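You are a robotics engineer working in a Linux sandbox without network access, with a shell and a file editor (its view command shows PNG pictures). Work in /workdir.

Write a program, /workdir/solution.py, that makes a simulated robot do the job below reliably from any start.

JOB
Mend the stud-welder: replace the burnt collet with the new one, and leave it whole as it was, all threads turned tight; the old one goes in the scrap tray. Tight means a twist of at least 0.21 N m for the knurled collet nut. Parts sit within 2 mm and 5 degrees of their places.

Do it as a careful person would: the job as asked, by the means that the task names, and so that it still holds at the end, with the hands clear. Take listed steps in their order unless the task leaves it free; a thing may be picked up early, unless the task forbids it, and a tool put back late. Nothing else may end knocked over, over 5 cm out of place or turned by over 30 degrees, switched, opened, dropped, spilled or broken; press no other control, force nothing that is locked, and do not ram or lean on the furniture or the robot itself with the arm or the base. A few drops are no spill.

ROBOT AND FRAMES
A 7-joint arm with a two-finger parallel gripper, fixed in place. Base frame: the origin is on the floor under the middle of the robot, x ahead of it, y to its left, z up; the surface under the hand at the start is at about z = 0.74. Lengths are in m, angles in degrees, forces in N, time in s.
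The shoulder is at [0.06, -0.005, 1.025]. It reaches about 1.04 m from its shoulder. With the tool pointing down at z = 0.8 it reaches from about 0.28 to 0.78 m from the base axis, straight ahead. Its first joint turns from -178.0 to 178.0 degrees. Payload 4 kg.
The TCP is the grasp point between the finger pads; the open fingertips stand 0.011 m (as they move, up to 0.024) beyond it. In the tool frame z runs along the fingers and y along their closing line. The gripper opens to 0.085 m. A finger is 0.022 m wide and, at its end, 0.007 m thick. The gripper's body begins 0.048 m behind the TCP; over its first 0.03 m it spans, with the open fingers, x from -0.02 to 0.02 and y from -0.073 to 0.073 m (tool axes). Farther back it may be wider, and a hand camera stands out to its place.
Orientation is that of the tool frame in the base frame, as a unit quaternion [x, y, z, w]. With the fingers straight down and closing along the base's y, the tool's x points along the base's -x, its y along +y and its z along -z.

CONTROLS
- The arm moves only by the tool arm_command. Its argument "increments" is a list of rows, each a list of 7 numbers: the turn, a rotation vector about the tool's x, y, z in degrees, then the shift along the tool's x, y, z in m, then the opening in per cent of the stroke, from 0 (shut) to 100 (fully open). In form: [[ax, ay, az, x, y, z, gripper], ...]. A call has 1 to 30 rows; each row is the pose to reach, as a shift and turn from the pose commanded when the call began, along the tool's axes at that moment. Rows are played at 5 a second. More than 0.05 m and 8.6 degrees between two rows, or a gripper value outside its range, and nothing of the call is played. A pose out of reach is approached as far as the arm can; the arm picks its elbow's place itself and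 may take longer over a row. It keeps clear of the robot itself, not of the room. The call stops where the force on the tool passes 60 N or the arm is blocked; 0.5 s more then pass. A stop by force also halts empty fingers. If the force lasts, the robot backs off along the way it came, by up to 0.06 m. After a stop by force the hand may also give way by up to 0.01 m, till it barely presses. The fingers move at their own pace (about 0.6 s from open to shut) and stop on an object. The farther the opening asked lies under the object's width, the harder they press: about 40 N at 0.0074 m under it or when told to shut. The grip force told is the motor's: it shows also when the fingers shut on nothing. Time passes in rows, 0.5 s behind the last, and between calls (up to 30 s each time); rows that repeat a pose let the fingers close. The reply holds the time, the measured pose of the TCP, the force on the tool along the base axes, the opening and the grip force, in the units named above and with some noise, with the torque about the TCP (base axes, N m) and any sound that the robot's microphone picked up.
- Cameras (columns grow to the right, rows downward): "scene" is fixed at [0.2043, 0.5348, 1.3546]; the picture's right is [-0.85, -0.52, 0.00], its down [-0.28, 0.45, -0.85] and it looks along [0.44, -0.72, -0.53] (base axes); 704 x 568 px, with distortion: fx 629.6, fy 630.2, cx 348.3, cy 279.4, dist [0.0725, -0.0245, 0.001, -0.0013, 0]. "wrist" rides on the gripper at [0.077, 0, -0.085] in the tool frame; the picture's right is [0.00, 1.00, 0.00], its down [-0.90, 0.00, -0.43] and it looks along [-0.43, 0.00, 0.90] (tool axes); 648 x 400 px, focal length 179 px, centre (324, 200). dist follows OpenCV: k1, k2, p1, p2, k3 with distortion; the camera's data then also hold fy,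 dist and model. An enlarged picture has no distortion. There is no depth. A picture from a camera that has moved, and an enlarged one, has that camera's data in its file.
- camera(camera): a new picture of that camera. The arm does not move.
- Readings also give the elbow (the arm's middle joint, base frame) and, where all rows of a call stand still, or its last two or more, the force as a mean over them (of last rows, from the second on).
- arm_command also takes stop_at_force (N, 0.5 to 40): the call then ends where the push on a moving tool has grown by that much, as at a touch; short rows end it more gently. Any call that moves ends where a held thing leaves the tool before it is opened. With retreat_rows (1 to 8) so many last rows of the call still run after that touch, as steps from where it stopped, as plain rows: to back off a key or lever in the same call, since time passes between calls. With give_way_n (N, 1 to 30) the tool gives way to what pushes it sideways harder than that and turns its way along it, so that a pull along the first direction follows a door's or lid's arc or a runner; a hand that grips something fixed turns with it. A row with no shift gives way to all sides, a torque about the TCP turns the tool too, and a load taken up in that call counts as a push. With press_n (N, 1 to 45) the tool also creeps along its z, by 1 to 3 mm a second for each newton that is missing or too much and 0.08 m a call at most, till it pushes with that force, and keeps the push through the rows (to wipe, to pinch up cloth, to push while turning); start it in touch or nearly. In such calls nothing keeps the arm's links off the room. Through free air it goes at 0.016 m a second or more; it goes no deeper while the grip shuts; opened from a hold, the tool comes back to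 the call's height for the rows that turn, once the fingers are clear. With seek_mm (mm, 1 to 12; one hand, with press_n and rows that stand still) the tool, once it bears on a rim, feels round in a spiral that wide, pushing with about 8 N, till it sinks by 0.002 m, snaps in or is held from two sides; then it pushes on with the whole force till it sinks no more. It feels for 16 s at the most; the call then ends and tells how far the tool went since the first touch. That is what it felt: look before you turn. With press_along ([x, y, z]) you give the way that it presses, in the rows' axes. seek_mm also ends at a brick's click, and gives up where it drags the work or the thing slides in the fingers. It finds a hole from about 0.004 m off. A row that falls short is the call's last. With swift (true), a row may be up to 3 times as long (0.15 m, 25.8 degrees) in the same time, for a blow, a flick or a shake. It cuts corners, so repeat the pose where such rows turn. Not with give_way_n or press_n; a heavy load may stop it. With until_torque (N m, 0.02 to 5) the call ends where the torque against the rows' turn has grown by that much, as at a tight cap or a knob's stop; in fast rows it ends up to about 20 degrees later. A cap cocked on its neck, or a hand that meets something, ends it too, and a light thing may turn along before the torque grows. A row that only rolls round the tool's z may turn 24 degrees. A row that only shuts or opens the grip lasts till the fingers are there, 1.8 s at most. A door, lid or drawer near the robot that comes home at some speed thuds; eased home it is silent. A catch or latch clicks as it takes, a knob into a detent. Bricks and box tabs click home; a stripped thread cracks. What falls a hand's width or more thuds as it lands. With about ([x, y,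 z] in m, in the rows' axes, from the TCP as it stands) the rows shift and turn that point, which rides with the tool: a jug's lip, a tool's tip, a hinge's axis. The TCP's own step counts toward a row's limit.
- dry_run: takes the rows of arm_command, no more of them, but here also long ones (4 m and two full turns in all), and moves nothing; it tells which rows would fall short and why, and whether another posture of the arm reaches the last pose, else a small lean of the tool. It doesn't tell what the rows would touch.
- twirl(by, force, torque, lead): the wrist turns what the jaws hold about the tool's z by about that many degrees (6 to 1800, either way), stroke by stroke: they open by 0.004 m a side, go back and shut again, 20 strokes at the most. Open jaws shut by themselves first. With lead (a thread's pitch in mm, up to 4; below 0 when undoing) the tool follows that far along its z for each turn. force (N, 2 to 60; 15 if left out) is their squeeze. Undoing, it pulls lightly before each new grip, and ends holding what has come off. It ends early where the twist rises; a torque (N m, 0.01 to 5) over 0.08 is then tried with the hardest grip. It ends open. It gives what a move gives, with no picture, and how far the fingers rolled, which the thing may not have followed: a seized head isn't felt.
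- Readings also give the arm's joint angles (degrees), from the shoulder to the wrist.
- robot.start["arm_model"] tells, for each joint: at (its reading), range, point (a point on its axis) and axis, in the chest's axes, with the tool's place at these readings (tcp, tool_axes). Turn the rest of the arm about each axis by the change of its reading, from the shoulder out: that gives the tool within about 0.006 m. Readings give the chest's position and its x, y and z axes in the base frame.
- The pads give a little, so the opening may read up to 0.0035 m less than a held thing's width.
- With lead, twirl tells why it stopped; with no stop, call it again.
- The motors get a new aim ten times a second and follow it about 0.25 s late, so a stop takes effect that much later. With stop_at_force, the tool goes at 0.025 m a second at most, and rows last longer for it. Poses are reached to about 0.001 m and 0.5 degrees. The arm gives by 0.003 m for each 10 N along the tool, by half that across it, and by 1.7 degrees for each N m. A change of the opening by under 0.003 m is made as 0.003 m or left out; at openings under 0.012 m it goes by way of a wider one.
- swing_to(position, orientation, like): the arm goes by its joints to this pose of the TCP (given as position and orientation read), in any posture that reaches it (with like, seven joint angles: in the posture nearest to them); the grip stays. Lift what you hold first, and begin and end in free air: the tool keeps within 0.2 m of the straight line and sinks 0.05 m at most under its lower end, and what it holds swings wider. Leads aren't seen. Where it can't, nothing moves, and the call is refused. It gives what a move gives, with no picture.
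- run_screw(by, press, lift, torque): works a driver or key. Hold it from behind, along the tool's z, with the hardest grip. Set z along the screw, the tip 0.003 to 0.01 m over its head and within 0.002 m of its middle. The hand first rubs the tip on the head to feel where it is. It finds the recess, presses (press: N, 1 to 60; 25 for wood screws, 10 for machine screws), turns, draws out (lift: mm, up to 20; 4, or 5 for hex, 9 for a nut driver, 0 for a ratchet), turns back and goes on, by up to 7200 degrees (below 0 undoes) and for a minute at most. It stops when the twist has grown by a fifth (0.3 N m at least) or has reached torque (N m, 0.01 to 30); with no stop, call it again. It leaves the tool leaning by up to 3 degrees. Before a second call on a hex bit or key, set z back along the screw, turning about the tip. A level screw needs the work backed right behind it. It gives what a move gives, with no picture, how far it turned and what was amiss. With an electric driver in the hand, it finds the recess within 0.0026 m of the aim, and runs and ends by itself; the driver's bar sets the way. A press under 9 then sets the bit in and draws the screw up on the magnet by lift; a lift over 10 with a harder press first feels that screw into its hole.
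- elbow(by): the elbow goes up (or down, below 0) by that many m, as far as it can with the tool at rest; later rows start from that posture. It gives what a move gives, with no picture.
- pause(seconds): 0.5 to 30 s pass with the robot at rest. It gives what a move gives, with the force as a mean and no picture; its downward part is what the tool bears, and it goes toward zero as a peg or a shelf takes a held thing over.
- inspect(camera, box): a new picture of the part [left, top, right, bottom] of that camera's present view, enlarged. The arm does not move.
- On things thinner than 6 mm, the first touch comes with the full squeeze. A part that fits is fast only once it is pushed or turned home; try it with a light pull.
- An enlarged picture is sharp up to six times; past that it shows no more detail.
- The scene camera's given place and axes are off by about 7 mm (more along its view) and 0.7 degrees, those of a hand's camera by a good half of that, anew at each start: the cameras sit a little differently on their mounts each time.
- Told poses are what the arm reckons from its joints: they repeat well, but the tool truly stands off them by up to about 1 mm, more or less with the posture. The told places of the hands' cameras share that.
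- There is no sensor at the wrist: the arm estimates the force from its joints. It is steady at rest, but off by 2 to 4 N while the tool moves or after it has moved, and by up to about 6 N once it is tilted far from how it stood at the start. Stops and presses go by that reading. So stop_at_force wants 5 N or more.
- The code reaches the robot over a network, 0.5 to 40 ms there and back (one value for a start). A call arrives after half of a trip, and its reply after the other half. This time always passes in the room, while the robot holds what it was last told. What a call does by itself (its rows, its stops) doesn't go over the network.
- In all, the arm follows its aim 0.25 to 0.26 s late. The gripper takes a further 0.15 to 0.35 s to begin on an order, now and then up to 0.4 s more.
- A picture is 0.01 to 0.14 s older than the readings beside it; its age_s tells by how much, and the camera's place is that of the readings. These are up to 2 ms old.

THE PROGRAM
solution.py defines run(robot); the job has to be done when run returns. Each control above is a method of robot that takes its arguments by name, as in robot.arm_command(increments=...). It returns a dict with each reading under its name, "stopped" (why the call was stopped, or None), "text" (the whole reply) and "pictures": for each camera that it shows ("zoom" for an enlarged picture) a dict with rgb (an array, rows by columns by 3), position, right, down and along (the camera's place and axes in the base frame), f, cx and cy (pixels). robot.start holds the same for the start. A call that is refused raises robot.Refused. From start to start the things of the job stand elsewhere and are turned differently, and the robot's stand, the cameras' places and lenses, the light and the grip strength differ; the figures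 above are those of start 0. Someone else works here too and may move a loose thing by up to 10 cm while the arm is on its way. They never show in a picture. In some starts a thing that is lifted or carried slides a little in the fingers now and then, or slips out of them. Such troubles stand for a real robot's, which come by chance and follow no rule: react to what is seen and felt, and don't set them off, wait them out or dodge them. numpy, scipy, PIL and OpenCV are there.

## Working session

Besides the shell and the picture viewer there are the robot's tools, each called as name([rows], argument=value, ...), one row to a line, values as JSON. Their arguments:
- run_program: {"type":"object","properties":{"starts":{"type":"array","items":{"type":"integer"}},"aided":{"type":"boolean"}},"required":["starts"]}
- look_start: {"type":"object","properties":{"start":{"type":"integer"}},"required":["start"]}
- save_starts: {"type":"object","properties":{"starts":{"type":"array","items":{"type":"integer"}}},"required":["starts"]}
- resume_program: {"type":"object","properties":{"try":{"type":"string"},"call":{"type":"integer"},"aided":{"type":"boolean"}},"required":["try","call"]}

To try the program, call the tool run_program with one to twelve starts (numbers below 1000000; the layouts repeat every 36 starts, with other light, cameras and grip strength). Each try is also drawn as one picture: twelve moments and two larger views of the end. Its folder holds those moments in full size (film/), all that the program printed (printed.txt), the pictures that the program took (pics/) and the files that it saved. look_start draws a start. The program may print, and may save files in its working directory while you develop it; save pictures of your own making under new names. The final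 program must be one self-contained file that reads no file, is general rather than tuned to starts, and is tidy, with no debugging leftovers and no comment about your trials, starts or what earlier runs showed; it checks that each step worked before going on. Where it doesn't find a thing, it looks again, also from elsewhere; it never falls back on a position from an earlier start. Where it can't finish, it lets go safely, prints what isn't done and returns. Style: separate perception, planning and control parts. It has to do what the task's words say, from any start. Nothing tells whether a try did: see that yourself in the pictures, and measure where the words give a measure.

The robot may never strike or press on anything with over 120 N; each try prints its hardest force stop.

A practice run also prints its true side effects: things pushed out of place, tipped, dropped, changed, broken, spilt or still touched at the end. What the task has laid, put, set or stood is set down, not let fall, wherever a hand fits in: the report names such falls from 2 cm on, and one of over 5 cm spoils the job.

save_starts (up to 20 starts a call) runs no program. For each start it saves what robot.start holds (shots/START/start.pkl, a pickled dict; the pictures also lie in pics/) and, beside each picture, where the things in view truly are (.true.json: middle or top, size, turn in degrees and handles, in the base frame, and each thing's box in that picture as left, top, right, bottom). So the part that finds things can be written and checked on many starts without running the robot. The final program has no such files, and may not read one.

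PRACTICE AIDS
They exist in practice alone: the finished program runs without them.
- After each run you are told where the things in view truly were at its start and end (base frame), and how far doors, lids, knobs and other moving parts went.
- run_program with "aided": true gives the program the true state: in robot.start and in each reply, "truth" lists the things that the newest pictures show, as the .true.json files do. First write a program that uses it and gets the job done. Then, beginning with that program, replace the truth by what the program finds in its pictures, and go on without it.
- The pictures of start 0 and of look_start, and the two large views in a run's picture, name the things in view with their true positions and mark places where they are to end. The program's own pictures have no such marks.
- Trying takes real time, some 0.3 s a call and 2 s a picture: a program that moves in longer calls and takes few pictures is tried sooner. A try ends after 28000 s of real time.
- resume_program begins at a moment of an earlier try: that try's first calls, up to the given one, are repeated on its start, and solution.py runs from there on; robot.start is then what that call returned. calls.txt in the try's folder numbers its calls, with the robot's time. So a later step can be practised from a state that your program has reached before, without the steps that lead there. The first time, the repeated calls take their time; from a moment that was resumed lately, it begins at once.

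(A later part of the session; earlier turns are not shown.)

```bash
cd /workdir && cat src/30_camera.py src/35_finding.py
```

```text
# ======================================================================================================
# Perception
# ======================================================================================================

# Tests on how much redder, bluer and lighter than the bench a pixel is (logarithms of the ratios).
COLOURS = {
    "bench": lambda red, blue, light: (abs(red) < 0.07) & (abs(blue) < 0.065) & (abs(light) < 0.7),
    "warm": lambda red, blue, light: (red > 0.1) & (red - blue > 0.38) & (blue < -0.25 * red),
    "pale": lambda red, blue, light: (red > 0.08) & (red < 0.3) & (abs(blue) < 0.13) & (light > -0.3),
    "dark": lambda red, blue, light: (light < -0.7) & (light + red < -0.5) & (blue > -0.15),
    "red": lambda red, blue, light: (red > 0.55) & (blue > -0.2)}


class Calibration:
    """What is learnt about a camera: how the bench looks in it, and how far it truly sits from its told place
    (shift, and turn in rad, along its own axes)."""
    SPREAD = np.array([3 * MM] * 3 + [0.007] * 3)

    def __init__(self):
        self.offset, self.bench = np.zeros(6), np.zeros(3)

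    def pose(self):
        return Pose(self.offset[:3], Rotation.from_rotvec(self.offset[3:]).as_matrix())

    def learn_bench(self, views):
        """Takes the commonest green of these views for the bench's colour."""
        logs = np.vstack([np.log(view.blurred(1.0) + 4).reshape(-1, 3)[::7] for view in views])
        tints = logs[:, [0, 2]] - logs[:, [1]]
        green = (tints.sum(1) < -0.1) & (tints.max(1) < 0.03) & (logs[:, 1] > 4)
        counts, reds, blues = np.histogram2d(*tints[green].T, bins=50, range=[(-0.45, 0.05)] * 2)
        i, j = np.unravel_index(ndimage.gaussian_filter(counts, 2).argmax(), counts.shape)
        alike = green & (np.linalg.norm(tints - (reds[i], blues[j]), axis=1) < 0.06)
        if alike.any():
            self.bench = np.median(logs[alike] - logs[alike, 1:2], axis=0) + np.median(logs[alike, 1])


class View:
    """A picture as a pinhole camera takes it, with the bodies (the hand) that stand in its way."""

    def __init__(self, picture, calibration, screens=()):
        axes = np.column_stack([picture["right"], picture["down"], picture["along"]])
        self.told = Pose(picture["position"], Rotation.from_matrix(axes).as_matrix())
        self.calibration, self.screens = calibration, list(screens)
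        self.f, self.centre = float(picture["f"]), np.array([picture["cx"], picture["cy"]], float)
        rgb = np.ascontiguousarray(picture["rgb"])
        if picture.get("dist") is not None:
            (cx, cy), f = self.centre, self.f
            lens = np.array([[f, 0, cx], [0, picture.get("fy", f), cy], [0, 0, 1]])
            pinhole = np.array([[f, 0, cx], [0, f, cy], [0, 0, 1]])
            rgb = cv2.undistort(rgb, lens, np.array(picture["dist"], float), None, pinhole)
        self.rgb = rgb.astype(np.float32)
        self.size = np.array(rgb.shape[1::-1])
        self._cache = {}

    @property
    def camera(self):
        return self.told @ self.calibration.pose()

    def project(self, points):
        q = self.camera.undo(points)
        return self.centre - 0.5 + self.f * q[..., :2] / np.maximum(q[..., 2:], 1e-3)

    def sweep(self, image, points, shifts):
        """The image's values at the points, for each of the shifts; 0 outside the picture."""
        q, dq = self.camera.undo(points).astype(np.float32), (shifts @ self.camera.R).astype(np.float32)
        gain = self.f / np.maximum(q[:, 2] + dq[:, 2:], 1e-3)
        columns, rows = ((q[:, i] + dq[:, i:i + 1]) * gain + np.float32(self.centre[i] - 0.5) for i in (0, 1))
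        return cv2.remap(image, columns, rows, cv2.INTER_LINEAR)

    def on_level(self, pixels, z):
        """Where the rays through these pixels meet the level z."""
        camera = self.camera
        xy = (np.asarray(pixels, float) + 0.5 - self.centre) / self.f
        rays = np.concatenate([xy, np.ones_like(xy[..., :1])], -1) @ camera.R.T
        return camera.p + rays * (z - camera.p[2]) / np.minimum(rays[..., 2:], -0.02)

    def scale(self, point):
        """Pixels per metre at a point."""
        return self.f / max(self.camera.undo(point)[2], 1e-3)

    def contains(self, pixels, margin=0):
        return np.all((pixels >= margin) & (pixels <= self.size - 1 - margin), axis=-1)

    def blurred(self, sigma):
        if ("blur", sigma) not in self._cache:
            self._cache["blur", sigma] = cv2.GaussianBlur(self.rgb, (0, 0), sigma)
        return self._cache["blur", sigma]

    def patches(self, colour):
        """1 where the picture shows this colour, and not the hand; 0 elsewhere."""
        if colour not in self._cache:
            log = np.log(self.blurred(1.0) + 4) - self.calibration.bench
            mask = COLOURS[colour](log[..., 0] - log[..., 1], log[..., 2] - log[..., 1], log[..., 1])
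            self._cache[colour] = (mask & ~self.silhouette(self.screens, grow=2)).astype(np.float32)
        return self._cache[colour]

    def change(self, sigma):
        """The structure tensor (xx, xy, yy): in which direction, and how fast, the picture changes."""
        if ("change", sigma) not in self._cache:
            image = np.log(self.blurred(sigma) + 40)
            gx, gy = (cv2.Sobel(image, -1, dx, 1 - dx, ksize=3) * (sigma / 8) for dx in (1, 0))
            self._cache["change", sigma] = np.dstack([(gx * gx).sum(2), (gx * gy).sum(2), (gy * gy).sum(2)])
        return self._cache["change", sigma]

    def edges_of(self, bodies):
        """A mask of the edges that these bodies show."""
        if ("edges", *bodies) not in self._cache:
            mask = np.zeros(self.size[::-1], np.uint8)
            for body in bodies:
                if self.silhouette([body]).any():
                    points, _ = facing_edges(self, body, spacing_px=2.0)
                    for other in set(bodies) - {body}:
                        points = points[~other.hides(points, self.camera.p, 0.1 * MM)]
                    radius = int(1.5 + 2 * MODEL_GRAIN * self.scale(body.pose.p))
                    for pixel in np.round(self.project(points)).astype(int).tolist():
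                        cv2.circle(mask, pixel, radius, 1, -1)
            self._cache["edges", *bodies] = mask > 0
        return self._cache["edges", *bodies]

    def silhouette(self, bodies, grow=0):
        mask = np.zeros(self.size[::-1], np.uint8)
        for body in bodies:
            for hull in body.hulls():
                if self.camera.undo(hull)[:, 2].min() > 0.004:
                    pixels = np.round(np.clip(self.project(hull), -4000, 4000) * 4).astype(np.int32)
                    cv2.fillConvexPoly(mask, cv2.convexHull(pixels), 1, shift=2)
        if grow:
            mask = cv2.dilate(mask, cv2.getStructuringElement(cv2.MORPH_ELLIPSE, (2 * grow + 1, 2 * grow + 1)))
        return mask > 0


def sample(image, pixels):
    pixels = np.asarray(pixels, np.float32)
    grid = pixels.reshape(len(pixels), -1, 2)
    values = cv2.remap(image, grid, None, cv2.INTER_LINEAR, borderMode=cv2.BORDER_REPLICATE)
    return values.reshape(pixels.shape[:-1] + image.shape[2:])


# ---- fitting shapes to the edges in pictures ---------------------------------------------------------

MODEL_GRAIN = 0.2 * MM      # how true the models are


def facing_edges(view, body, spacing_px=4.0):
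    """Points and tangents of those edges of a body that face the camera."""
    eye, spacing = view.camera.p, spacing_px / view.scale(body.pose.p)
    edges = [edge for solid in body.shape for edge in solid.outline(body.pose.undo(eye), spacing)]
    points, tangents = (np.vstack(arrays) for arrays in zip(*edges))
    points, tangents = body.pose.apply(points), tangents @ body.pose.R.T
    keep = ~body.hides(points, eye, 0.1 * MM)
    return points[keep], tangents[keep]


def visible_edges(view, body, others=(), spacing_px=4.0):
    """Points on the edges of a body that the view can see and tell from those of others, their pixels, and the
    edges' normals there."""
    points, tangents = facing_edges(view, body, spacing_px)
    pixels = np.round(view.project(points)).astype(int)
    keep = view.contains(pixels, 3)
    keep[keep] = ~view.edges_of(others)[pixels[keep, 1], pixels[keep, 0]]
    for screen in (*others, *view.screens):
        keep[keep] = ~screen.hides(points[keep], view.camera.p, 0.1 * MM)
    points, tangents = points[keep], tangents[keep]
    pixels = view.project(points)
    along = view.project(points + 1e-5 * tangents) - pixels
    along /= np.maximum(np.linalg.norm(along, axis=1, keepdims=True), 1e-12)
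    return points, pixels, np.stack([-along[:, 1], along[:, 0]], 1)


def edge_offsets(view, pixels, normals, reach):
    """For each edge point: how many pixels off along its normal the picture's edge lies, and how clear it is (0..1)."""
    steps = spaced(reach + 1.0, 0.5)
    tangents = np.stack([normals[:, 1], -normals[:, 0]], 1)
    line = pixels[:, None] + steps[None, :, None] * normals[:, None]
    profile = np.mean([sample(view.blurred(0.8), line + side * tangents[:, None]) for side in (-1.5, 0, 1.5)], axis=0)
    slope = np.linalg.norm(profile[:, 2:] - profile[:, :-2], axis=2) / (1 + profile[:, 1:-1].mean(axis=2) / 100)
    left, middle, right = slope[:, :-2], slope[:, 1:-1], slope[:, 2:]
    steps = steps[2:-2]
    merit = ((middle >= left) & (middle > right)) * np.sqrt(middle) * np.exp(-0.5 * (steps / (0.7 * reach)) ** 2)
    rows, best = np.arange(len(pixels)), merit.argmax(axis=1)
    left, middle, right = left[rows, best], middle[rows, best], right[rows, best]
    fine = np.clip(0.25 * (right - left) / np.maximum(2 * middle - left - right, 1e-6), -0.25, 0.25)
    return steps[best] + fine, np.where(merit[rows, best] > 0, np.clip((middle - 1.0) / 3.0, 0, 1), 0)


@dataclass
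class Fit:
    pose: Pose
    support: float      # the share of the visible edge that the pictures bear out


NO_FIT = Fit(None, 0.0)


def fit_edges(views, body, spread, axes=np.eye(3), others=(), pivot=None, calibration=None, reaches=(6, 4, 3, 2, 2)):
    """Moves a body till its edges lie on those of the pictures. spread tells how far it is likely to be off along
    the axes and about them through the pivot (m and rad; 0 holds it fast). With calibration, the camera's offset
    is fitted as well."""
    pivot = body.pose.p if pivot is None else pivot
    spread = np.concatenate([spread, Calibration.SPREAD if calibration else np.zeros(6)])
    free = spread > 0
    state = np.concatenate([np.zeros(6), calibration.offset if calibration else np.zeros(6)])
    pose, support = body.pose, 0.0
    for reach in reaches:
        rows, offsets, clarity = [], [], []
        for view in views:
            points, pixels, normals = visible_edges(view, Body(body.shape, pose), others)
            if len(points) == 0:
                continue
            camera = view.camera
            grain = max(1.0, MODEL_GRAIN * view.scale(pose.p))      # the pixels that count as one
            q = camera.undo(points)
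            gain = view.f / grain / q[:, 2:] * np.column_stack([normals, -np.sum(normals * q[:, :2], 1) / q[:, 2]])
            world = gain @ camera.R.T
            moment = np.cross(points - pivot - axes @ state[:3], world)
            rows.append(np.hstack([world @ axes, moment @ axes, -gain, -np.cross(q, gain)]))
            offset, clear = edge_offsets(view, pixels, normals, reach * grain)
            offsets.append(offset / grain)
            clarity.append(clear)
        if sum(len(r) for r in rows) < 20:
            return Fit(body.pose, 0.0)
        J, offsets, clarity = np.vstack(rows)[:, free], np.concatenate(offsets), np.concatenate(clarity)
        step = np.zeros(free.sum())
        for _ in range(4):
            weights = 0.25 * clarity / (1 + ((offsets - J @ step) / (0.3 * reach)) ** 2)
            prior = spread[free] ** -2.0
            step = np.linalg.solve(J.T @ (J * weights[:, None]) + np.diag(prior),
                                   J.T @ (weights * offsets) - prior * state[free])
        state[free] += step
        pose = body.pose.turned(turn_about(np.degrees(axes @ state[3:6])), pivot).shifted(axes @ state[:3])
        if calibration:
            calibration.offset = state[6:].copy()
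        support = float(np.mean(clarity * np.exp(-0.5 * ((offsets - J @ step) / 1.2) ** 2)))
    return Fit(pose, support)


def match_scores(views, thing, pose, shifts, others, sigma):
    """How well a thing, at a pose plus each of the shifts, matches the views' edges and colours (0..1)."""
    patch = Body(thing.patches, pose).skin(4 * MM)
    patch = patch[::max(1, len(patch) // 40)]
    scores = np.zeros(len(shifts))
    for view in views:
        scale = view.scale(pose.p)
        points, _, normals = visible_edges(view, thing.at(pose), others, spacing_px=max(3 * MM * scale, 3))
        if len(points) < 6:
            continue
        every = max(1, len(points) // 70)
        nx, ny = normals[::every].T.astype(np.float32)
        xx, xy, yy = cv2.split(view.sweep(view.change(round(max(sigma * scale, 0.8), 0)), points[::every], shifts))
        across = np.maximum(nx * nx * xx + 2 * nx * ny * xy + ny * ny * yy, 0)
        edges = np.tanh(np.sqrt(across) / 0.08) * np.square(np.square(across / (xx + yy + 1e-9)))
        filled = view.sweep(view.patches(thing.colour), patch, shifts)
        scores += 0.75 * edges.mean(axis=1) + 0.25 * filled.mean(axis=1)
    return scores / len(views)


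def best_matches(views, thing, poses, shifts, others=(), sigma=1.2 * MM):
    """Slides each pose to where it matches best. Lists (score, pose), the best first."""
    found = []
    for pose in poses:
        scores = match_scores(views, thing, pose, shifts, others, sigma)
        found.append((float(scores.max()), pose.shifted(shifts[scores.argmax()])))
    return sorted(found, key=lambda match: -match[0])


# ---- the bench and what stands on it -----------------------------------------------------------------

class BenchMap:
    """How tall things on the bench can be at the most: a line of sight that ends on bare bench is free of them."""
    CELL, LEVELS = 5 * MM, np.arange(0, 0.281, 0.01)

    def __init__(self, views):
        xs, ys = np.arange(-0.2, 1.1, self.CELL), spaced(1.0, self.CELL)
        self.cells = grid(xs, ys, [BENCH]).reshape(len(xs), len(ys), 3)
        self.height = np.full(self.cells.shape[:2], self.LEVELS[-1])
        self.top = np.zeros(self.height.shape, bool)
        for view in views:
            self.carve(view)

    def carve(self, view, loose=()):
        """Takes a view in. Loose bodies are kept track of elsewhere, and count as not there."""
        patches, _ = ndimage.label(cv2.morphologyEx(view.patches("bench"), cv2.MORPH_OPEN, np.ones((3, 3))))
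        wide = np.bincount(patches.ravel()) > 0.02 * patches.size
        bare = (patches > 0) & wide[patches] | view.silhouette(loose, grow=5)
        for z in self.LEVELS[:-1]:
            i, j = np.nonzero(self.height > z)
            pixels = view.project(self.cells[i, j] + z * UP)
            seen = view.contains(pixels, 1)
            column, row = np.round(pixels[seen]).astype(int).T
            seen[seen] = bare[row, column]
            self.height[i[seen], j[seen]] = z
        islands, count = ndimage.label(ndimage.binary_opening(self.height == 0, iterations=2))
        if count:
            largest = islands == 1 + np.bincount(islands.ravel())[1:].argmax()
            outline = cv2.convexHull(np.argwhere(largest)[:, ::-1].astype(np.int32))
            self.top = cv2.fillConvexPoly(np.zeros(largest.shape, np.uint8), outline, 1) > 0

    def block(self, body):
        """Takes in that a body has come to bear on something."""
        self.height[self._under(body)] = body.underside() - BENCH + self.LEVELS[1]

    def points(self, modelled):
        """Points on the skin of all that stands on the bench, save the bodies that there are models of."""
        height = self.height * self.top
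        for body in modelled:
            height[self._under(body)] = 0
        solid = height[..., None] >= self.LEVELS[1:]
        i, j, k = np.nonzero(solid & ~ndimage.binary_erosion(solid))
        return self.cells[i, j] + np.outer(self.LEVELS[1:][k], UP)

    def room(self, bodies):
        """For each cell, how far the nearest thing or edge of the bench is."""
        bare = (self.height == 0) & self.top
        for body in bodies:
            bare &= ~self._under(body, margin=0)
        return ndimage.distance_transform_edt(bare) * self.CELL

    def may_hold_a_part(self, point):
        """Whether a point is over the bench, and not in or behind something tall."""
        cell = tuple(np.round((point - self.cells[0, 0])[:2] / self.CELL).astype(int))
        return 0 <= min(cell) and np.all(np.less(cell, self.top.shape)) and self.top[cell] and self.height[cell] < 0.16

    def bears(self, body):
        """Whether there may be something under a body for it to rest on."""
        heights = self.height[self._under(body, margin=1) & self.top]
        return len(heights) > 0 and body.underside() < BENCH + heights.max() + 5 * MM

    def _under(self, body, margin=3):
        mask = np.zeros(self.top.shape, np.uint8)
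        for hull in body.hulls():
            corners = np.round((hull - self.cells[0, 0])[:, [1, 0]] / self.CELL).astype(np.int32)
            cv2.fillConvexPoly(mask, cv2.convexHull(corners), 1)
        return cv2.dilate(mask, np.ones((2 * margin + 1,) * 2)) > 0


def blobs(view, colour, level, known=()):
    """Lists (points on the level, area) of each patch of a colour that the known bodies don't account for."""
    mask = (view.patches(colour) * ~view.silhouette(known, grow=2)).astype(np.uint8)
    count, labels = cv2.connectedComponents(cv2.dilate(mask, np.ones((3, 3))))
    found = []
    for label, box in zip(range(1, count), ndimage.find_objects(labels)):
        pixels = np.argwhere((labels[box] == label) & (mask[box] > 0))[:, ::-1] + (box[1].start, box[0].start)
        points = view.on_level(pixels, level)
        found.append((points, len(pixels) / view.scale(points.mean(0)) ** 2))
    return found


def likely_spots(view, thing, known=()):
    """Where the view shows about as much of a thing's colour as the thing has."""
    return [points.mean(0) for points, area in blobs(view, thing.colour, BENCH + thing.mark[2], known)
            if 40 * MM ** 2 < area < 2600 * MM ** 2]


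def spot_welder(views):
    """The welder's rough pose, from the copper shroud on its top; None if no view shows it."""
    shifts = grid(spaced(12 * MM, 2 * MM), spaced(12 * MM, 2 * MM), [0.0])
    matches = [(0.0, None)]
    for view in views:
        for spot in likely_spots(view, WELDER):
            if flat_distance(spot, view.camera.p) < 0.5:
                poses = [Pose(at_height(spot, BENCH), R) for R in WELDER.rests]
                matches.append(best_matches([view], WELDER, poses, shifts, sigma=2 * MM)[0])
    score, pose = max(matches, key=lambda match: match[0])
    return pose if score > 0.36 else None


def spot_tray(view, known):
    """The pose of the red scrap tray, or None if the view doesn't show the whole of it."""
    for points, area in blobs(view, "red", BENCH + 0.6 * TRAY_RIM * MM, known):
        if area > 0.4 * np.prod(TRAY_SIZE * MM):
            middle, size, angle = cv2.minAreaRect((points[:, :2] / MM).astype(np.float32))
            if np.all(abs(np.sort(size)[::-1] - TRAY_SIZE - 6) < 22):
                return Pose(at_height(np.array(middle) * MM, BENCH), turn("z", angle + (size[1] > size[0]) * 90))
    return None


# ---- the parts ---------------------------------------------------------------------------------------

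POSE_ERROR = 0.1 * MM                           # of the hand's camera, from one posture to another
SURE, LIKELY, POSSIBLE = 0.75, 0.6, 0.45       # how much of a fit the pictures bear out


def likely_middles(views, part, near, others):
    """Points near a spot at which all views show the part's colour, the likeliest first."""
    points = at_height(near, BENCH) + grid(spaced(0.06, 0.004), spaced(0.06, 0.004), np.arange(0.006, 0.16, 0.004))
    votes = 1 - 2 * (points[:, 2] - BENCH) - 4 * np.linalg.norm((points - near)[:, :2], axis=1)
    for view in views:
        colour = view.patches(part.colour) * np.where(view.silhouette(others), 0.4, 1).astype(np.float32)
        blurred = cv2.GaussianBlur(colour, (0, 0), 0.3 * part.grip.width * view.scale(near))
        pixels = view.project(points)
        votes *= sample(blurred, pixels.reshape(31, -1, 2)).ravel() * view.contains(pixels)
    while votes.max() > 0.01:
        middle = points[votes.argmax()]
        yield middle
        votes[np.linalg.norm(points - middle, axis=1) < 0.025] = 0


def settle(views, part, pose, others):
    """Fits a part that is nearly at this pose, and takes a lean too small to tell for none."""
    turning = 0.0 if part.is_round else 0.1
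    spread = [4 * MM] * 3 + [0.15, 0.15, turning]
    fit = fit_edges(views, part.at(pose), spread, pose.R, others, reaches=(12, 8, 5, 3, 2))
    if abs(fit.pose.axis[2]) > np.cos(np.radians(3)):
        level = Pose(fit.pose.p, turn("yz", (180 * (fit.pose.lean > 90), fit.pose.yaw)))
        fit = fit_edges(views, part.at(level), [2 * MM] * 3 + [0, 0, turning], others=others, reaches=(3, 2, 2))
    return Fit(fit.pose, evidence(views, part.at(fit.pose), others) * credibility(views, part, fit.pose, others))


def evidence(views, body, others):
    """How well the views bear a body out, each by the share of it that it sees. Glimpses count for little."""
    shares = np.array([len(visible_edges(view, body, others)[0]) / max(len(facing_edges(view, body)[0]), 1)
                       for view in views])
    supports = [fit_edges([view], body, [POSE_ERROR] * 3 + [0] * 3, others=others, reaches=(2, 2)).support
                for view in views]
    return shares @ supports / max(shares.sum(), 0.6 * len(views))


def credibility(views, part, pose, others):
    """Less than 1 for a pose at which the part lacks its colour, or is sunk into something."""
    patch, skin = Body(part.patches, pose).skin(), part.at(pose).skin()
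    coloured = np.mean([sample(view.patches(part.colour), view.project(patch)) for view in views])
    depth = -np.min([skin[:, 2] - BENCH, *(other.distance(skin) for other in others)], axis=0)
    return min(1.0, 0.5 + 2 * coloured) * max(1 - 3 * np.mean(depth > 4 * MM), 0.0)


def right_way_up(views, part, fit, others):
    """The better of a fit and its reverse. A ring has the same outline either way up, so its bores have to tell."""
    bores = [altered(solid, edges=set(solid.edges) & set("hu")) for solid in part.shape if solid.bore]
    reverse = fit.pose.turned(turn_about(fit.pose.R[:, 1], 180), fit.pose.apply(part.waist * UP))
    return max(fit, settle(views, part, reverse, others),
               key=lambda fit: fit.support + (evidence(views, Body(bores, fit.pose), others) / 2 if bores else 0))


def best_fit(fits):
    return max(fits, key=lambda fit: fit.support)


def locate(views, part, near, others, guesses=()):
    """The fit of a part that lies or stands near a spot. Guesses at its pose are tried first."""
    def best_of(poses, count):
        matches = best_matches(views, part, poses, grid(*[spaced(12 * MM, 2 * MM)] * 3), others)
        fit = best_fit(settle(views, part, pose, others) for _, pose in matches[:count])
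        fit = best_fit([fit, settle(views, part, fit.pose, others)])
        return right_way_up(views, part, fit, others) if part.waist else fit

    best = best_of(guesses, len(guesses)) if guesses else NO_FIT
    for middle in islice(likely_middles(views, part, near, others), 3):
        if best.support > SURE:
            break
        fit = best_of([Pose(middle - R @ part.mark, R) for R in part.rests], 5)
        if fit.support < SURE:
            leans = [turn_about(turn("z", yaw)[0], lean) for lean in (14, 28) for yaw in range(0, 360, 45)]
            fit = best_fit([fit, best_of([fit.pose.turned(R, fit.pose.apply(part.mark)) for R in leans], 4)])
        best = best_fit([best, fit])
    return best


def locate_again(view, part, pose, others):
    """The pose of a part, unless the view shows that it is no longer within a few mm of where it was."""
    if len(visible_edges(view, part.at(pose), others)[0]) < 30:
        return pose
    shifts = grid(spaced(3 * MM, 0.5 * MM), spaced(3 * MM, 0.5 * MM), [0.0])
    pose = best_matches([view], part, [pose], shifts, others, sigma=0.4 * MM)[0][1]
    fit = fit_edges([view], part.at(pose), [MM, MM, 0, 0, 0, 0.01], others=others)
    return fit.pose if fit.support > POSSIBLE else None


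def locate_in_hand(view, part, pose, tool):
    """The pose of a held part; None if the view bears none out. One view hardly tells depth, so a slide along the
    fingers and a turn between the pads are believed more readily than a slide across them."""
    pads = tool.apply([0, 0, fingertip(0.0) - PAD_WIDTH / 2])
    slides = np.arange(-12 * MM, fingertip(0.0) - tool.undo(part.at(pose).corners())[:, 2].min(), 1.5 * MM)

    def fitted(guess):
        spread = [0.2 * MM, 0.5 * MM, 2 * MM, 0, 0.02, 0]
        fit = fit_edges([view], part.at(guess), spread, tool.R, pivot=pads, reaches=(5, 3, 2, 2))
        across, _, along = abs(tool.undo(fit.pose.apply(pose.undo(pads))) - tool.undo(pads))
        doubt = min(150 * across, 0.25) + 4 * along + min(angle_between(fit.pose.axis, pose.axis) / 100, 0.12)
        return Fit(fit.pose, fit.support - doubt)

    guesses = [pose.shifted(slide * tool.axis) for slide in slides]
    turned = [pose.turned(turn_about(tool.R[:, 1], tilt), pads) for tilt in spaced(30, 3)]
    for reach in (0, 4 * MM):
        matches = best_matches([view], part, turned, grid(spaced(reach, MM), [0.0], slides) @ tool.R.T, sigma=0.5 * MM)
        guesses += [guess for _, guess in matches[:5]]
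    best = best_fit(map(fitted, guesses))
    return best.pose if best.support > POSSIBLE else None
```

```bash
cd /workdir && cat src/50_planning.py src/60_control.py src/70_looking.py
```

```text
# ======================================================================================================
# Planning
# ======================================================================================================

class Scene:
    """What is known of the workplace."""

    def __init__(self):
        self.bench = self.welder = self.tray = None
        self.parts = {}         # the poses of the parts that rest somewhere
        self.lost = {}          # the last known poses of those that have to be looked for

    def seat(self, part):
        return self.welder.shifted(part.seat * UP)

    def on_spindle(self, part):
        return part in self.parts and flat_distance(self.parts[part].p, self.welder.p) < 4 * MM

    def is_seated(self, part, above=0.0, margin=3 * MM):
        """Whether a part is upright on the welder, no farther above its seat than given."""
        if not self.on_spindle(part):
            return False
        pose = self.parts[part]
        return pose.lean < 4 and -2 * MM < pose.p[2] - self.seat(part).p[2] < above + margin

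    def in_tray(self, part):
        corners = self.tray.undo(part.at(self.parts[part]).corners())
        return np.all(abs(corners.mean(0)[:2]) < TRAY_SIZE / 2 * MM) and corners[:, 2].min() < TRAY_RIM / 2 * MM

    def can_rest(self, part, pose):
        """Whether a part at this pose has something to rest on."""
        body = part.at(pose)
        return self.bench.bears(body) or any(other.distance(body.skin()).min() < 4 * MM for other in self.bodies(part))

    def lose(self, part, pose):
        self.parts.pop(part, None)
        self.lost[part] = pose

    def bodies(self, without=None, welder=WELDER_BARE):
        return [Body(welder, self.welder)] + [part.at(pose) for part, pose in self.parts.items() if part is not without]

    def obstacles(self, without=None):
        """Points on all that the hand has to keep off, and where a part that was lost over the welder may stick."""
        fixed = [Body(WELDER_BARE, self.welder)] + ([Body(TRAY, self.tray)] if self.tray else [])
        bodies = fixed + self.bodies(without)[1:]
        for part, pose in self.lost.items():
            if flat_distance(pose.p, self.welder.p) < 0.1:
                bodies.append(part.at(self.welder.shifted((part.entry + 0.01) * UP)))
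        return np.vstack([self.bench.points(fixed), *(body.skin() for body in bodies)])


@dataclass
class Held:
    """A part in the hand, with its pose in the tool's frame."""
    part: Part
    grip: Grip
    pose: Pose

    @classmethod
    def between_pads(cls, part, grip, pose):
        """The part after the pads have closed on it, which centres it and brings it square to them."""
        if grip.line is None:
            squaring = np.cross(pose.axis, unit(pose.axis * (1, 0, 1)))
        else:
            line = pose.R @ grip.line
            squaring = np.cross(line, Y_AXIS * np.sign(line[1]))
        middle = pose.apply(grip.at)
        return cls(part, grip, pose.turned(turn_about(np.degrees(squaring)), middle).shifted(-middle[1] * Y_AXIS))

    @property
    def slant(self):
        """The tool's tilt at which the part is upright."""
        return tilt_that_raises(self.pose.axis)

    def resting_tilts(self):
        """Lists (lean of the part, tilt of the tool) at which it can be set down, the most upright first."""
        if abs(self.pose.axis[1]) > 0.7:
            options = {(90, 0.0 if self.part.is_round else wrap(tilt_that_raises(self.pose.R[:, 0]), 180))}
        else:
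            leans = self.part.leans + self.grip.leans
            options = {(lean, round(wrap(self.slant + side * lean), 3)) for lean in leans for side in SIDES}
        return sorted((lean, tilt) for lean, tilt in options if TILT_RANGE[0] <= tilt <= TILT_RANGE[1])

    def regrips_needed(self):
        """How often the part has to be set down before it can go on the welder; None if it can't be set down."""
        if self.grip is self.part.grip and abs(self.slant) <= SEATING_TILT:
            return 0
        options = self.resting_tilts()
        return 1 + round(options[0][0] / 90) if options else None

    def tool_to_seat(self, point, yaw):
        """The tool's pose that has the part upright with its underside at a point."""
        tool = tool_pose(point, yaw, self.slant)
        return tool.shifted(-tool.R @ self.pose.p)

    def tool_to_rest(self, point, yaw, tilt):
        """The tool's pose that has the part resting on a level, with its middle over a point of it."""
        tool = tool_pose(point, yaw, tilt)
        corners = self.part.at(tool @ self.pose).corners()
        return tool.shifted(point - at_height((corners.min(0) + corners.max(0)) / 2, corners[:, 2].min()))


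# ---- the arm's reach ---------------------------------------------------------------------------------

SHOULDER = np.array([0.06, -0.005, 1.025])
FARTHEST = 0.88     # over the bench from the shoulder, for anything that the hand is to take
UPPER_ARM, FOREARM, WRIST_TO_TCP, FULL_STRETCH = 0.421, 0.314, 0.3095, 0.729
FINGERS_DOWN = np.diag([1.0, -1.0, -1.0])
TILT_RANGE = (-36, 70)      # of the tool near the bench; below 0 the camera goes down
SEATING_TILT = 16           # the most with which the hand fits between the welder's legs

Posture = namedtuple("Posture", "stretch twist bend roll")


def tool_pose(point, yaw, tilt=0.0):
    """Fingers down with the camera toward yaw, then tilted about their closing line."""
    return Pose(point, turn("z", yaw) @ FINGERS_DOWN @ turn("y", tilt))


def untilted(tool):
    return tool_pose(tool.p, tool.yaw)


def tilt_that_raises(vector):
    """The tool's tilt at which a vector, given along the tool's axes, points up."""
    return bearing((-vector[2], vector[0]))


def high_pose(heading, roll):
    """A pose far above everything on the bench."""
    return tool_pose(at_height(SHOULDER, 1.06) + turn("z", heading) @ [0.48, 0, 0], heading + roll)


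def azimuth(point):
    return bearing(point - SHOULDER)


def wrist_from_shoulder(tool):
    return tool.p - WRIST_TO_TCP * tool.axis - SHOULDER


def posture(tool):
    """With the elbow up: the arm's stretch, the forearm's twist, the wrist's bend, and its roll (0: camera outward)."""
    wrist = wrist_from_shoulder(tool)
    stretch, elbow_hinge = np.linalg.norm(wrist), unit(np.cross(UP, wrist))
    droop = np.arccos(np.clip((FOREARM ** 2 + stretch ** 2 - UPPER_ARM ** 2) / (2 * FOREARM * stretch), -1, 1))
    forearm = Rotation.from_rotvec(droop * elbow_hinge).apply(wrist)
    hinge = np.cross(forearm, tool.axis)
    x, y, _ = hinge @ tool.R
    return Posture(stretch, angle_between(elbow_hinge, hinge), angle_between(forearm, tool.axis), bearing((-y, x)))


def in_reach(tool):
    stretch, twist, bend, roll = posture(tool)
    return 0.3 < stretch < FULL_STRETCH and twist < 95 and 25 < bend < 110 and abs(roll) < 152


def headroom(tool):
    """How far the tool can rise before the arm is at full stretch."""
    wrist = wrist_from_shoulder(tool)
    return np.sqrt(max(FULL_STRETCH ** 2 - wrist[0] ** 2 - wrist[1] ** 2, 0)) - wrist[2]


def tool_angles(tool):
    """Yaw, pitch and bank of the tool, with the yaw counted as the wrist has to wind to it."""
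    angles = Rotation.from_matrix(tool.R @ FINGERS_DOWN).as_euler("ZYX", degrees=True)
    wound = bearing(wrist_from_shoulder(tool)) + posture(tool).roll
    angles[0] = wound + wrap(angles[0] - wound)
    return angles


def line_between(start, goal, step=0.02, angle_step=8.0):
    """The poses that lead from start to goal in short steps, without start."""
    a, b = tool_angles(start), tool_angles(goal)
    count = int(np.ceil(max(np.linalg.norm(goal.p - start.p) / step, np.linalg.norm(b - a) / angle_step, 1e-3)))
    shares = np.arange(1, count + 1)[:, None] / count
    turns = Rotation.from_euler("ZYX", a + shares * (b - a), degrees=True).as_matrix()
    return [Pose(p, R @ FINGERS_DOWN) for p, R in zip(start.p + shares * (goal.p - start.p), turns)]


def path_through(start, goals, step, angle_step=8.4):
    return [pose for a, b in zip((start, *goals), goals) for pose in line_between(a, b, step, angle_step)]


def winding(start, goal):
    return abs(tool_angles(goal)[0] - tool_angles(start)[0])


def is_easy(tool):
    """Whether the wrist can pass through a pose without being straightened, wrung or folded too far."""
    _, twist, bend, _ = posture(tool)
    return twist < 105 and 18 < bend < 114


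# ---- room for the hand -------------------------------------------------------------------------------

class Space:
    """The room that the hand, at one opening and with what it holds, has among the obstacles."""
    PLENTY = 0.03

    def __init__(self, obstacles, opening, held=None):
        self.obstacles = obstacles
        self.bodies = [Body(HAND_BACK, ORIGIN), Body(fingers(opening), ORIGIN)]
        self.bodies += [held.part.at(held.pose)] if held else []
        self.corners = np.vstack([body.corners() for body in self.bodies])
        self.low, self.high = self.corners.min(0) - self.PLENTY, self.corners.max(0) + self.PLENTY

    def clearance(self, tool):
        near = tool.undo(self.obstacles)
        near = near[np.all((near > self.low) & (near < self.high), axis=1)]
        return min(body.distance(near).min(initial=self.PLENTY) for body in self.bodies)

    def lowest(self, tool):
        return tool.apply(self.corners)[:, 2].min()

    def in_view(self, tool):
        """The bodies that ride with the tool before its camera."""
        return [Body(body.shape, tool @ body.pose) for body in self.bodies[1:]]

    def lifted_clear(self, tool, margin=0.02):
        """The tool's pose, raised if need be till it has this margin to everything."""
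        tool = tool.shifted(max(0.0, BENCH + margin - self.lowest(tool)) * UP)
        while (gap := self.clearance(tool)) < margin:
            tool = tool.shifted(max(margin - gap, 5 * MM) * UP)
        return tool


def plan_routes(space, start, goal):
    """Yields ways to a goal that the wrist can follow: the direct one, then one with the fingers down on the way."""
    for stops in ([goal], [untilted(start), untilted(goal), goal]):
        route = over_obstacles(space, [start] + path_through(start, stops, 0.02)) + [goal]
        if all(is_easy(tool) for tool in route[3:]):
            yield route


def over_obstacles(space, line):
    """The line of poses, raised no higher than it takes to clear everything and any standing part."""
    ends = [line[0].p[2], line[-1].p[2]]
    needed = np.array([space.lifted_clear(Pose(at_height(tool.p, min(ends)), tool.R)).p[2] for tool in line])
    wished = np.maximum(needed, [tool.p[2] + BENCH + 0.06 - space.lowest(tool) for tool in line])
    wished[[0, -1]] = np.maximum(wished[[0, -1]], ends)
    places = np.array([tool.p[:2] for tool in line])
    ramps = (wished - np.linalg.norm(places[:, None] - places, axis=2)).max(axis=1)
    ceiling = [tool.p[2] + headroom(tool) for tool in line]
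    heights = np.maximum(ndimage.maximum_filter1d(needed, 3), np.minimum(ramps, ceiling))
    return [Pose(at_height(tool.p, z), tool.R) for tool, z in zip(line, heights)]


def viewpoint(space, target, roll, offset):
    """A pose with the target at offset (along the tool's axes), or as near to that as reach and room allow."""
    tool = tool_pose(target, azimuth(target) + roll)
    tool = tool.shifted(-tool.R @ offset)
    inward = unit(at_height(SHOULDER - target, 0))
    for pull in np.arange(0, 0.31, 0.03):
        pose = space.lifted_clear(tool.shifted(pull * inward), 0.025)
        if in_reach(pose):
            return pose
    return None


def plan_viewpoints(space, screens, target, radius, height, start):
    """Yields poses from which the hand's camera sees the surroundings of a target well, each from another side."""
    points = target + grid([-radius, 0, radius], [-radius, 0, radius], [0.0])
    options, sights = [], []
    for roll, ahead in product(range(-150, 151, 30), (0.01, 0.06, 0.11)):
        if tool := viewpoint(space, target, roll, np.array([ahead, 0, height])):
            camera = tool @ HAND_CAMERA
            seen = camera.undo(points)
            missed = np.any(abs(seen[:, :2]) > seen[:, 2:] * (1.5, 1.0), axis=1)
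            for body in screens + space.in_view(tool):
                missed |= body.hides(points, camera.p, 0.0)
            sight = camera.p - target
            options.append((6 * missed.mean() + 6 * np.linalg.norm(sight) + 3 * ahead, tool, sight))
    while options:
        costs = [cost + winding(start, tool) / 400 - min([32, *(angle_between(sight, s) for s in sights)]) / 15
                 for cost, tool, sight in options]
        _, start, sight = options.pop(np.argmin(costs))
        sights.append(sight)
        yield start


# ---- taking hold and setting down --------------------------------------------------------------------

@dataclass
class Grasp:
    grip: Grip
    tool: Pose
    opening: float

    @property
    def hover(self):
        return self.tool.shifted(-0.04 * self.tool.axis)

    def holding(self, part, pose):
        return Held.between_pads(part, self.grip, self.tool.inverse() @ pose)


def closing_lines(grip, pose):
    """The lines along which the pads may close on a part, as far as they are fairly level."""
    if grip.line is None:
        level = unit(np.cross(UP, pose.axis)) if 2 < pose.lean < 178 else pose.R[:, 0]
        lines = [turn_about(pose.axis, angle) @ level for angle in range(0, 360, 15)]
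    else:
        lines = [side * pose.R @ grip.line for side in SIDES]
    return [line for line in lines if abs(line[2]) < 0.55]


def grip_pose(grip, pose, line, tilt, floor):
    """The tool's pose that has the pads well round the part, and the fingertips just above the floor."""
    down, tip = unit(line[2] * line - UP), fingertip(grip.width)
    tool = Pose(pose.apply(grip.at), np.column_stack([np.cross(line, down), line, down]) @ turn("y", tilt))
    tool = tool.shifted((PAD_WIDTH / 2 - tip) * tool.axis)
    corners = grid([-PAD_WIDTH / 2, PAD_WIDTH / 2], np.array(SIDES) * (grip.width / 2 + 0.012), [tip])
    return tool.shifted(max(0.0, floor + MM - tool.apply(corners)[:, 2].min()) * UP)


def squeezed_in(grasp, pose):
    """Yields (drawback, grasp): the grasp itself, then narrower, shallower and sidelong ones that still hold."""
    grip, tool = grasp.grip, grasp.tool
    for aside, back, spare in product((0, -7, 7), (0, 3, 6, 9), (20, 7)):
        moved = Pose(tool.apply(np.array([aside, 0, -back]) * MM), tool.R)
        x, _, z = moved.undo(pose.apply(grip.at))
        if abs(x) < PAD_WIDTH / 2 - MM and z < fingertip(grip.width) - 2 * MM:
            yield abs(aside) / 3 + back / 3 + (spare < 10), Grasp(grip, moved, grip.width + spare * MM)


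def rough_grasps(part, pose, start, for_seating):
    """Yields (cost, grasp) for all that is in reach. A part that lies is best taken so that it can be stood up."""
    floor = part.at(pose).underside()
    for grip in part.grips:
        for line, tilt in product(closing_lines(grip, pose), (0, -8, 8, -15, 15, -24, 24, -30, -35, 35, 45, 55, 62)):
< truncated lines 332-435 >
...(self.width < self.held.grip.width - 6 * MM or "left the tool" in self.stopped):
            self._lose_part()

    def _lose_part(self):
        held, self.held = self.held, None
        self.scene.lose(held.part, self.pose @ held.pose)
        self._read(self.robot.pause(seconds=3))
        self.aim = self.pose
        raise Mishap(f"the {held.part.name} slipped out of the fingers")

    def _rows(self, poses):
        """The poses as rows, with turns that wind on past half a circle."""
        rows, turned = [], np.zeros(3)
        for pose in poses:
            short = self.aim.turn_to(pose)
            long = short * (1 - 360 / max(np.linalg.norm(short), 1e-9))
            turned = min(short, long, key=lambda vector: np.linalg.norm(vector - turned))
            rows.append([*map(float, turned), *map(float, self.aim.undo(pose.p)), 100 * self.opening / FULLY_OPEN])
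        return rows

    def _command(self, poses, **options):
        self._read(self.robot.arm_command(increments=self._rows(poses), **options))

    def _can_follow(self, poses):
        rows = self._rows(path_through(self.aim, poses, 0.03))
        picked = np.unique(np.linspace(0, len(rows) - 1, 30).round().astype(int))
        return "would fall short" not in self.robot.dry_run(increments=[rows[i] for i in picked])

    def _play(self, poses, **options):
        """Runs through the poses, one a row. Tells whether a touch ended that early."""
        for first in range(0, len(poses), 30):
            chunk = poses[first:first + 30]
            self._command(chunk, **options)
            if self.stopped and "stop_at_force" in options:
                way = unit(chunk[-1].p - self.aim.p)
                self.aim = self.aim.shifted(way * np.dot(way, self.pose.p - self.aim.p))
                return True
            self.aim = chunk[-1]
            astray = np.linalg.norm(self.pose.p - self.aim.p) > 8 * MM or max(abs(self.aim.turn_to(self.pose))) > 5
            if self.stopped or astray and not options:
                self.aim = self.pose
                raise Mishap(f"the arm fell short ({self.stopped or 'out of reach'})")
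        return False

    def move(self, *goals, step=0.03):
        self._play(path_through(self.aim, goals, step) + [goals[-1]])

    def rise(self, by, step=0.03):
        self.move(self.aim.shifted(float(np.clip(headroom(self.aim), 0, by)) * UP), step=step)

    def travel(self, goal, opening=None, onward=()):
        """Goes to a pose round everything that is known to be in the way, if the arm can get there and on to the
        onward poses. Tells whether it went."""
        opening = self.opening if self.held or opening is None else opening
        routes = plan_routes(Space(self.scene.obstacles(), max(opening, self.width), self.held), self.aim, goal)
        route = next((route for route in routes if self._can_follow([*route, *onward])), None)
        if route is None:
            return False
        if opening != self.opening and route[0].p[2] > self.aim.p[2] + 5 * MM:
            self.move(route.pop(0))
        self.opening = opening
        self.move(*route)
        if abs(self.joints[6] - posture(self.aim).roll) > 12:
            self._read(self.robot.elbow(by=0.2))
        self._trim_aim()
        return True

    def _trim_aim(self):
        """In free air the tool scatters about its true aim, so each landing corrects the reckoned aim a little."""
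        turned = turn_about(self.aim.turn_to(self.pose), 0.25)
        self.aim = Pose(0.75 * self.aim.p + 0.25 * self.pose.p, self.aim.R @ turned)

    def feel_to(self, point, force=7.0):
        """Goes gently toward a point. Tells whether it touched something on the way."""
        count = max(1, int(np.ceil(np.linalg.norm(point - self.aim.p) / (2.5 * MM))))
        poses = [Pose(p, self.aim.R) for p in np.linspace(self.aim.p, point, count + 1)[1:]]
        return self._play(poses, stop_at_force=force)

    def set_opening(self, opening):
        self.opening = opening
        self._play([self.aim] * 2)

    def press(self, force, seconds):
        """Pushes along the tool, and draws back into free air. The aim creeps on in a push, so it is read anew."""
        self._command([self.aim] * int(5 * seconds), press_n=force)
        self._command([self.aim.shifted(-back * self.aim.axis) for back in np.linspace(0.005, 0.03, 6)])
        self._read(self.robot.pause(seconds=0.5))
        self.aim = self.pose

    def swing_to(self, goal):
        """Takes up the elbow-up posture that the planning counts on."""
        like = [azimuth(goal.p), 20, 0, 80, 0, 80, posture(goal).roll]
        orientation = Rotation.from_matrix(goal.R).as_quat()
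        self._read(self.robot.swing_to(position=goal.p.tolist(), orientation=orientation.tolist(), like=like))
        self.aim = self.pose

    def untangle(self):
        """Turns the wrist back, high above the bench, if it has gone over to its other side."""
        if abs(self.joints[4]) > 125 or self.joints[5] < 0:
            goal = high_pose(azimuth(self.aim.p), -90)
            self.rise(goal.p[2] - self.aim.p[2])
            self.swing_to(goal)

    def screw_in(self, degrees, squeeze, torque):
        """One stroke of the wrist with the jaws closing by themselves. Tells whether the torque was reached."""
        self._read(self.robot.twirl(by=degrees, force=squeeze, torque=torque, lead=THREAD_PITCH / MM))
        self.aim, self.opening = self.pose, self.width
        return "rose to the torque" in self.stopped


class Eyes:
    """Takes the hand's camera to where it sees what is wanted, and enters what it finds in the scene."""

    def __init__(self, robot, arm, scene):
        self.robot, self.arm, self.scene = robot, arm, scene
        self.calibration, self.overviews = Calibration(), []
        self.lens = View(robot.start["pictures"]["wrist"], self.calibration)

    def _view(self, picture):
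        return View(picture, self.calibration, [Body(fingers(self.arm.width), self.arm.pose)])

    def overview(self):
        return self._view(self.robot.camera(camera="wrist")["pictures"]["wrist"])

    def close_up(self, point, radius):
        """An enlarged picture of what lies within radius of a point."""
        seen = (self.arm.pose @ HAND_CAMERA @ self.calibration.pose()).undo(point)
        depth, size = max(seen[2], 0.02), self.lens.size
        half = size / size[1] * np.clip(self.lens.f * radius / depth, size[1] / 12, size[1] / 2)
        middle = np.clip(self.lens.centre + self.lens.f * seen[:2] / depth, half, size - half)
        box = [int(round(edge)) for edge in (*(middle - half), *(middle + half))]
        return self._view(self.robot.inspect(camera="wrist", box=box)["pictures"]["zoom"])

    def _viewpoints(self, target, radius, height, count, without=None):
        """Goes to so many viewpoints in turn."""
        arm = self.arm
        space = Space(self.scene.obstacles(), arm.width if arm.held else FULLY_OPEN, arm.held)
        screens = [body for body in self.scene.bodies(without) if body.distance(target) > 0]
        planned = islice(plan_viewpoints(space, screens, target, radius, height, arm.aim), count + 4)
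        return islice((tool for tool in planned if arm.travel(tool, FULLY_OPEN)), count)

    # ---- the workplace

    def survey(self):
        """Finds the welder from high above, maps the bench round it, and measures it from close by."""
        def look_from(heading, roll):
            self.arm.move(high_pose(heading, roll))
            self.overviews.append(self.overview())
            return self.overviews[-1]

        self.arm.swing_to(high_pose(0, -90))
        self.calibration.learn_bench([self.lens, look_from(0, -90)])
        welder = spot_welder(self.overviews[-1:])
        for heading, roll in ((-40, -90), (-80, -90), (-40, 90), (0, 90), (40, 90), (80, 90), (40, -90)):
            welder = welder or spot_welder([look_from(heading, roll)])
        if welder is None:
            raise GiveUp("the welder is nowhere to be seen")
        toward_room = wrap(welder.yaw + 90 - azimuth(welder.p)) > 0
        for heading, roll in ((38, -90), (20, 0), (0, 90), (-25, 90)):
            look_from(azimuth(welder.p) + (heading if toward_room else -heading), roll if toward_room else -roll)
        self._enter_welder(welder)
        self._enter_welder(self._measure_welder(welder))

    def _enter_welder(self, welder):
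        self.scene.welder = welder
        self.scene.parts = {part: self.scene.seat(part) for part in STACK}
        self.scene.bench = BenchMap(self.overviews)

    def _measure_welder(self, welder):
        """Fits the welder's pose, and the camera's true place on the hand, to close-ups from all round."""
        space, views = Space(self.scene.obstacles(), FULLY_OPEN), []
        for roll, offset in ((120, (0.03, 0, 0.06)), (85, (0.06, 0.04, 0.05)), (35, (0, -0.03, 0.07)),
                             (-20, (0.05, 0.04, 0.05)), (-80, (0.06, -0.04, 0.08)), (-115, (-0.01, 0.02, 0.05))):
            tool = viewpoint(space, welder.apply(0.15 * UP), roll, np.array(offset))
            if not (tool and self.arm.travel(tool, FULLY_OPEN)):
                continue
            views.append(self.close_up(welder.apply(0.1 * UP), 0.085))
            if len(views) == 1:
                poses = [welder.spun(half + yaw) for half in (0, 180) for yaw in spaced(6, 2)]
                welder = best_matches(views, WELDER, poses, grid(spaced(0.024, 0.002), spaced(0.024, 0.002), [0.0]))[0][1]
            fit = fit_edges(views, WELDER.at(welder), [0.01, 0.01, 0, 0, 0, 0.05], calibration=self.calibration,
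                            reaches=(12, 8, 5, 3, 2, 2))
            welder = fit.pose
        if len(views) < 4 or fit.support < SURE:
            raise Mishap("the close-ups of the welder don't agree")
        return welder

    def find_tray(self):
        scene = self.scene
        known = scene.bodies()[:1]
        if scene.tray is None:
            scene.tray = next(filter(None, (spot_tray(view, known) for view in self.overviews)), None)
        for target, height in product([pose.p for pose in (scene.tray, scene.welder) if pose], (0.17, 0.27)):
            for _ in self._viewpoints(target + 0.03 * UP, 0.09, height, 2):
                if tray := spot_tray(self.overview(), known):
                    scene.tray = tray
                    return
        raise Mishap("the scrap tray is nowhere to be seen")

    # ---- the parts

    def find(self, part):
        """Looks for a part where it should be, then wherever else its colour shows. Returns its pose."""
        scene, tried = self.scene, []
        if expected := scene.parts.get(part):
            if self._examine(part, expected.apply(part.mark), expected):
                return scene.parts[part]
            scene.lose(part, expected)
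        for spot in self._leads(part):
            if all(flat_distance(spot, other) > 0.02 for other in tried):
                tried.append(spot)
                if self._examine(part, spot):
                    return scene.parts[part]
        raise Mishap(f"the {part.name} is nowhere to be seen")

    def _leads(self, part):
        """Yields spots at which a lost part may be, and looks farther and farther afield for more."""
        scene, last = self.scene, self.scene.lost.get(part)
        near = at_height((last or scene.welder).p, BENCH + 0.02)

        def spots(view):
            found = [spot for spot in likely_spots(view, part, scene.bodies(part, WELDER_WORKS))
                     if flat_distance(spot, scene.welder.p) < 0.12 or flat_distance(spot, SHOULDER) < FARTHEST
                     and scene.bench.may_hold_a_part(view.on_level(view.project(spot), BENCH))]
            return sorted(found, key=lambda spot: flat_distance(spot, near))[:4]

        if last is None:
            for view in self.overviews:
                yield from spots(view)
        elif flat_distance(near, scene.welder.p) < 0.1:
            yield scene.seat(part).apply(part.mark)
        for _ in self._viewpoints(near, 0.1, 0.2, 4):
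            yield from spots(self._map_overview())
        yield scene.welder.apply(0.07 * UP)
        for heading, roll in ((0, -90), (-35, 0), (-70, -90), (-35, 90), (0, 90), (35, 0), (70, 90), (35, -90)):
            if self.arm.travel(high_pose(0.5 * azimuth(scene.welder.p) + heading, roll), FULLY_OPEN):
                yield from spots(self._map_overview())

    def _map_overview(self):
        view = self.overview()
        self.scene.bench.carve(view)
        return view

    def _examine(self, part, spot, expected=None):
        """Takes close-ups of a spot, more of them if in doubt, and enters the part in the scene if they show it."""
        scene, views, fit = self.scene, [], NO_FIT
        radius = (0.04 if expected else 0.06) if part.is_round else 0.08
        guesses = [expected] if expected else [scene.seat(part)] * (flat_distance(spot, scene.welder.p) < 0.04)
        for _ in self._viewpoints(spot, radius / 2, 0.085, 4, part):
            views.append(self.close_up(spot, radius))
            if len(views) > 1:
                fit = locate(views, part, spot, scene.bodies(part), guesses)
                if not POSSIBLE < fit.support < SURE:
                    break
                spot, guesses = fit.pose.apply(part.mark), guesses + [fit.pose]
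        if fit.support < LIKELY or not scene.can_rest(part, fit.pose):
            return False
        pose, last = fit.pose, scene.lost.pop(part, expected)
        if last and not part.is_round and abs(wrap(pose.yaw - last.yaw)) > 90:
            pose = pose.spun(180)
        scene.parts[part] = pose
        for view in views:
            scene.bench.carve(view, [part.at(pose)])
        return True

    def confirm(self, part):
        """Checks that the part is between the open fingers, and returns its pose."""
        pose = self.scene.parts[part]
        view = self.close_up(pose.apply(part.mark), 0.035)
        found = locate_again(view, part, pose, self.scene.bodies(part))
        if found is None:
            self.scene.lose(part, pose)
            raise Mishap(f"the {part.name} is no longer where it was")
        return found

    def look_in_hand(self, over_welder=False):
        """Measures how the held part sits in the fingers and, over the welder, where the welder is from here."""
        arm, scene = self.arm, self.scene
        part, pose = arm.held.part, arm.pose @ arm.held.pose
        view = self.close_up(pose.p + 0.005 * UP, 0.042)
        if found := locate_in_hand(view, part, pose, arm.pose):
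            arm.held = replace(arm.held, pose=arm.pose.inverse() @ found)
        if over_welder:
            others = scene.bodies()[1:] + [part.at(found or pose)]
            fit = fit_edges([view], scene.bodies()[0], [0.5 * MM, 0.5 * MM, 0, 0, 0, 0], others=others)
            if fit.support > POSSIBLE:
                scene.welder = fit.pose
```

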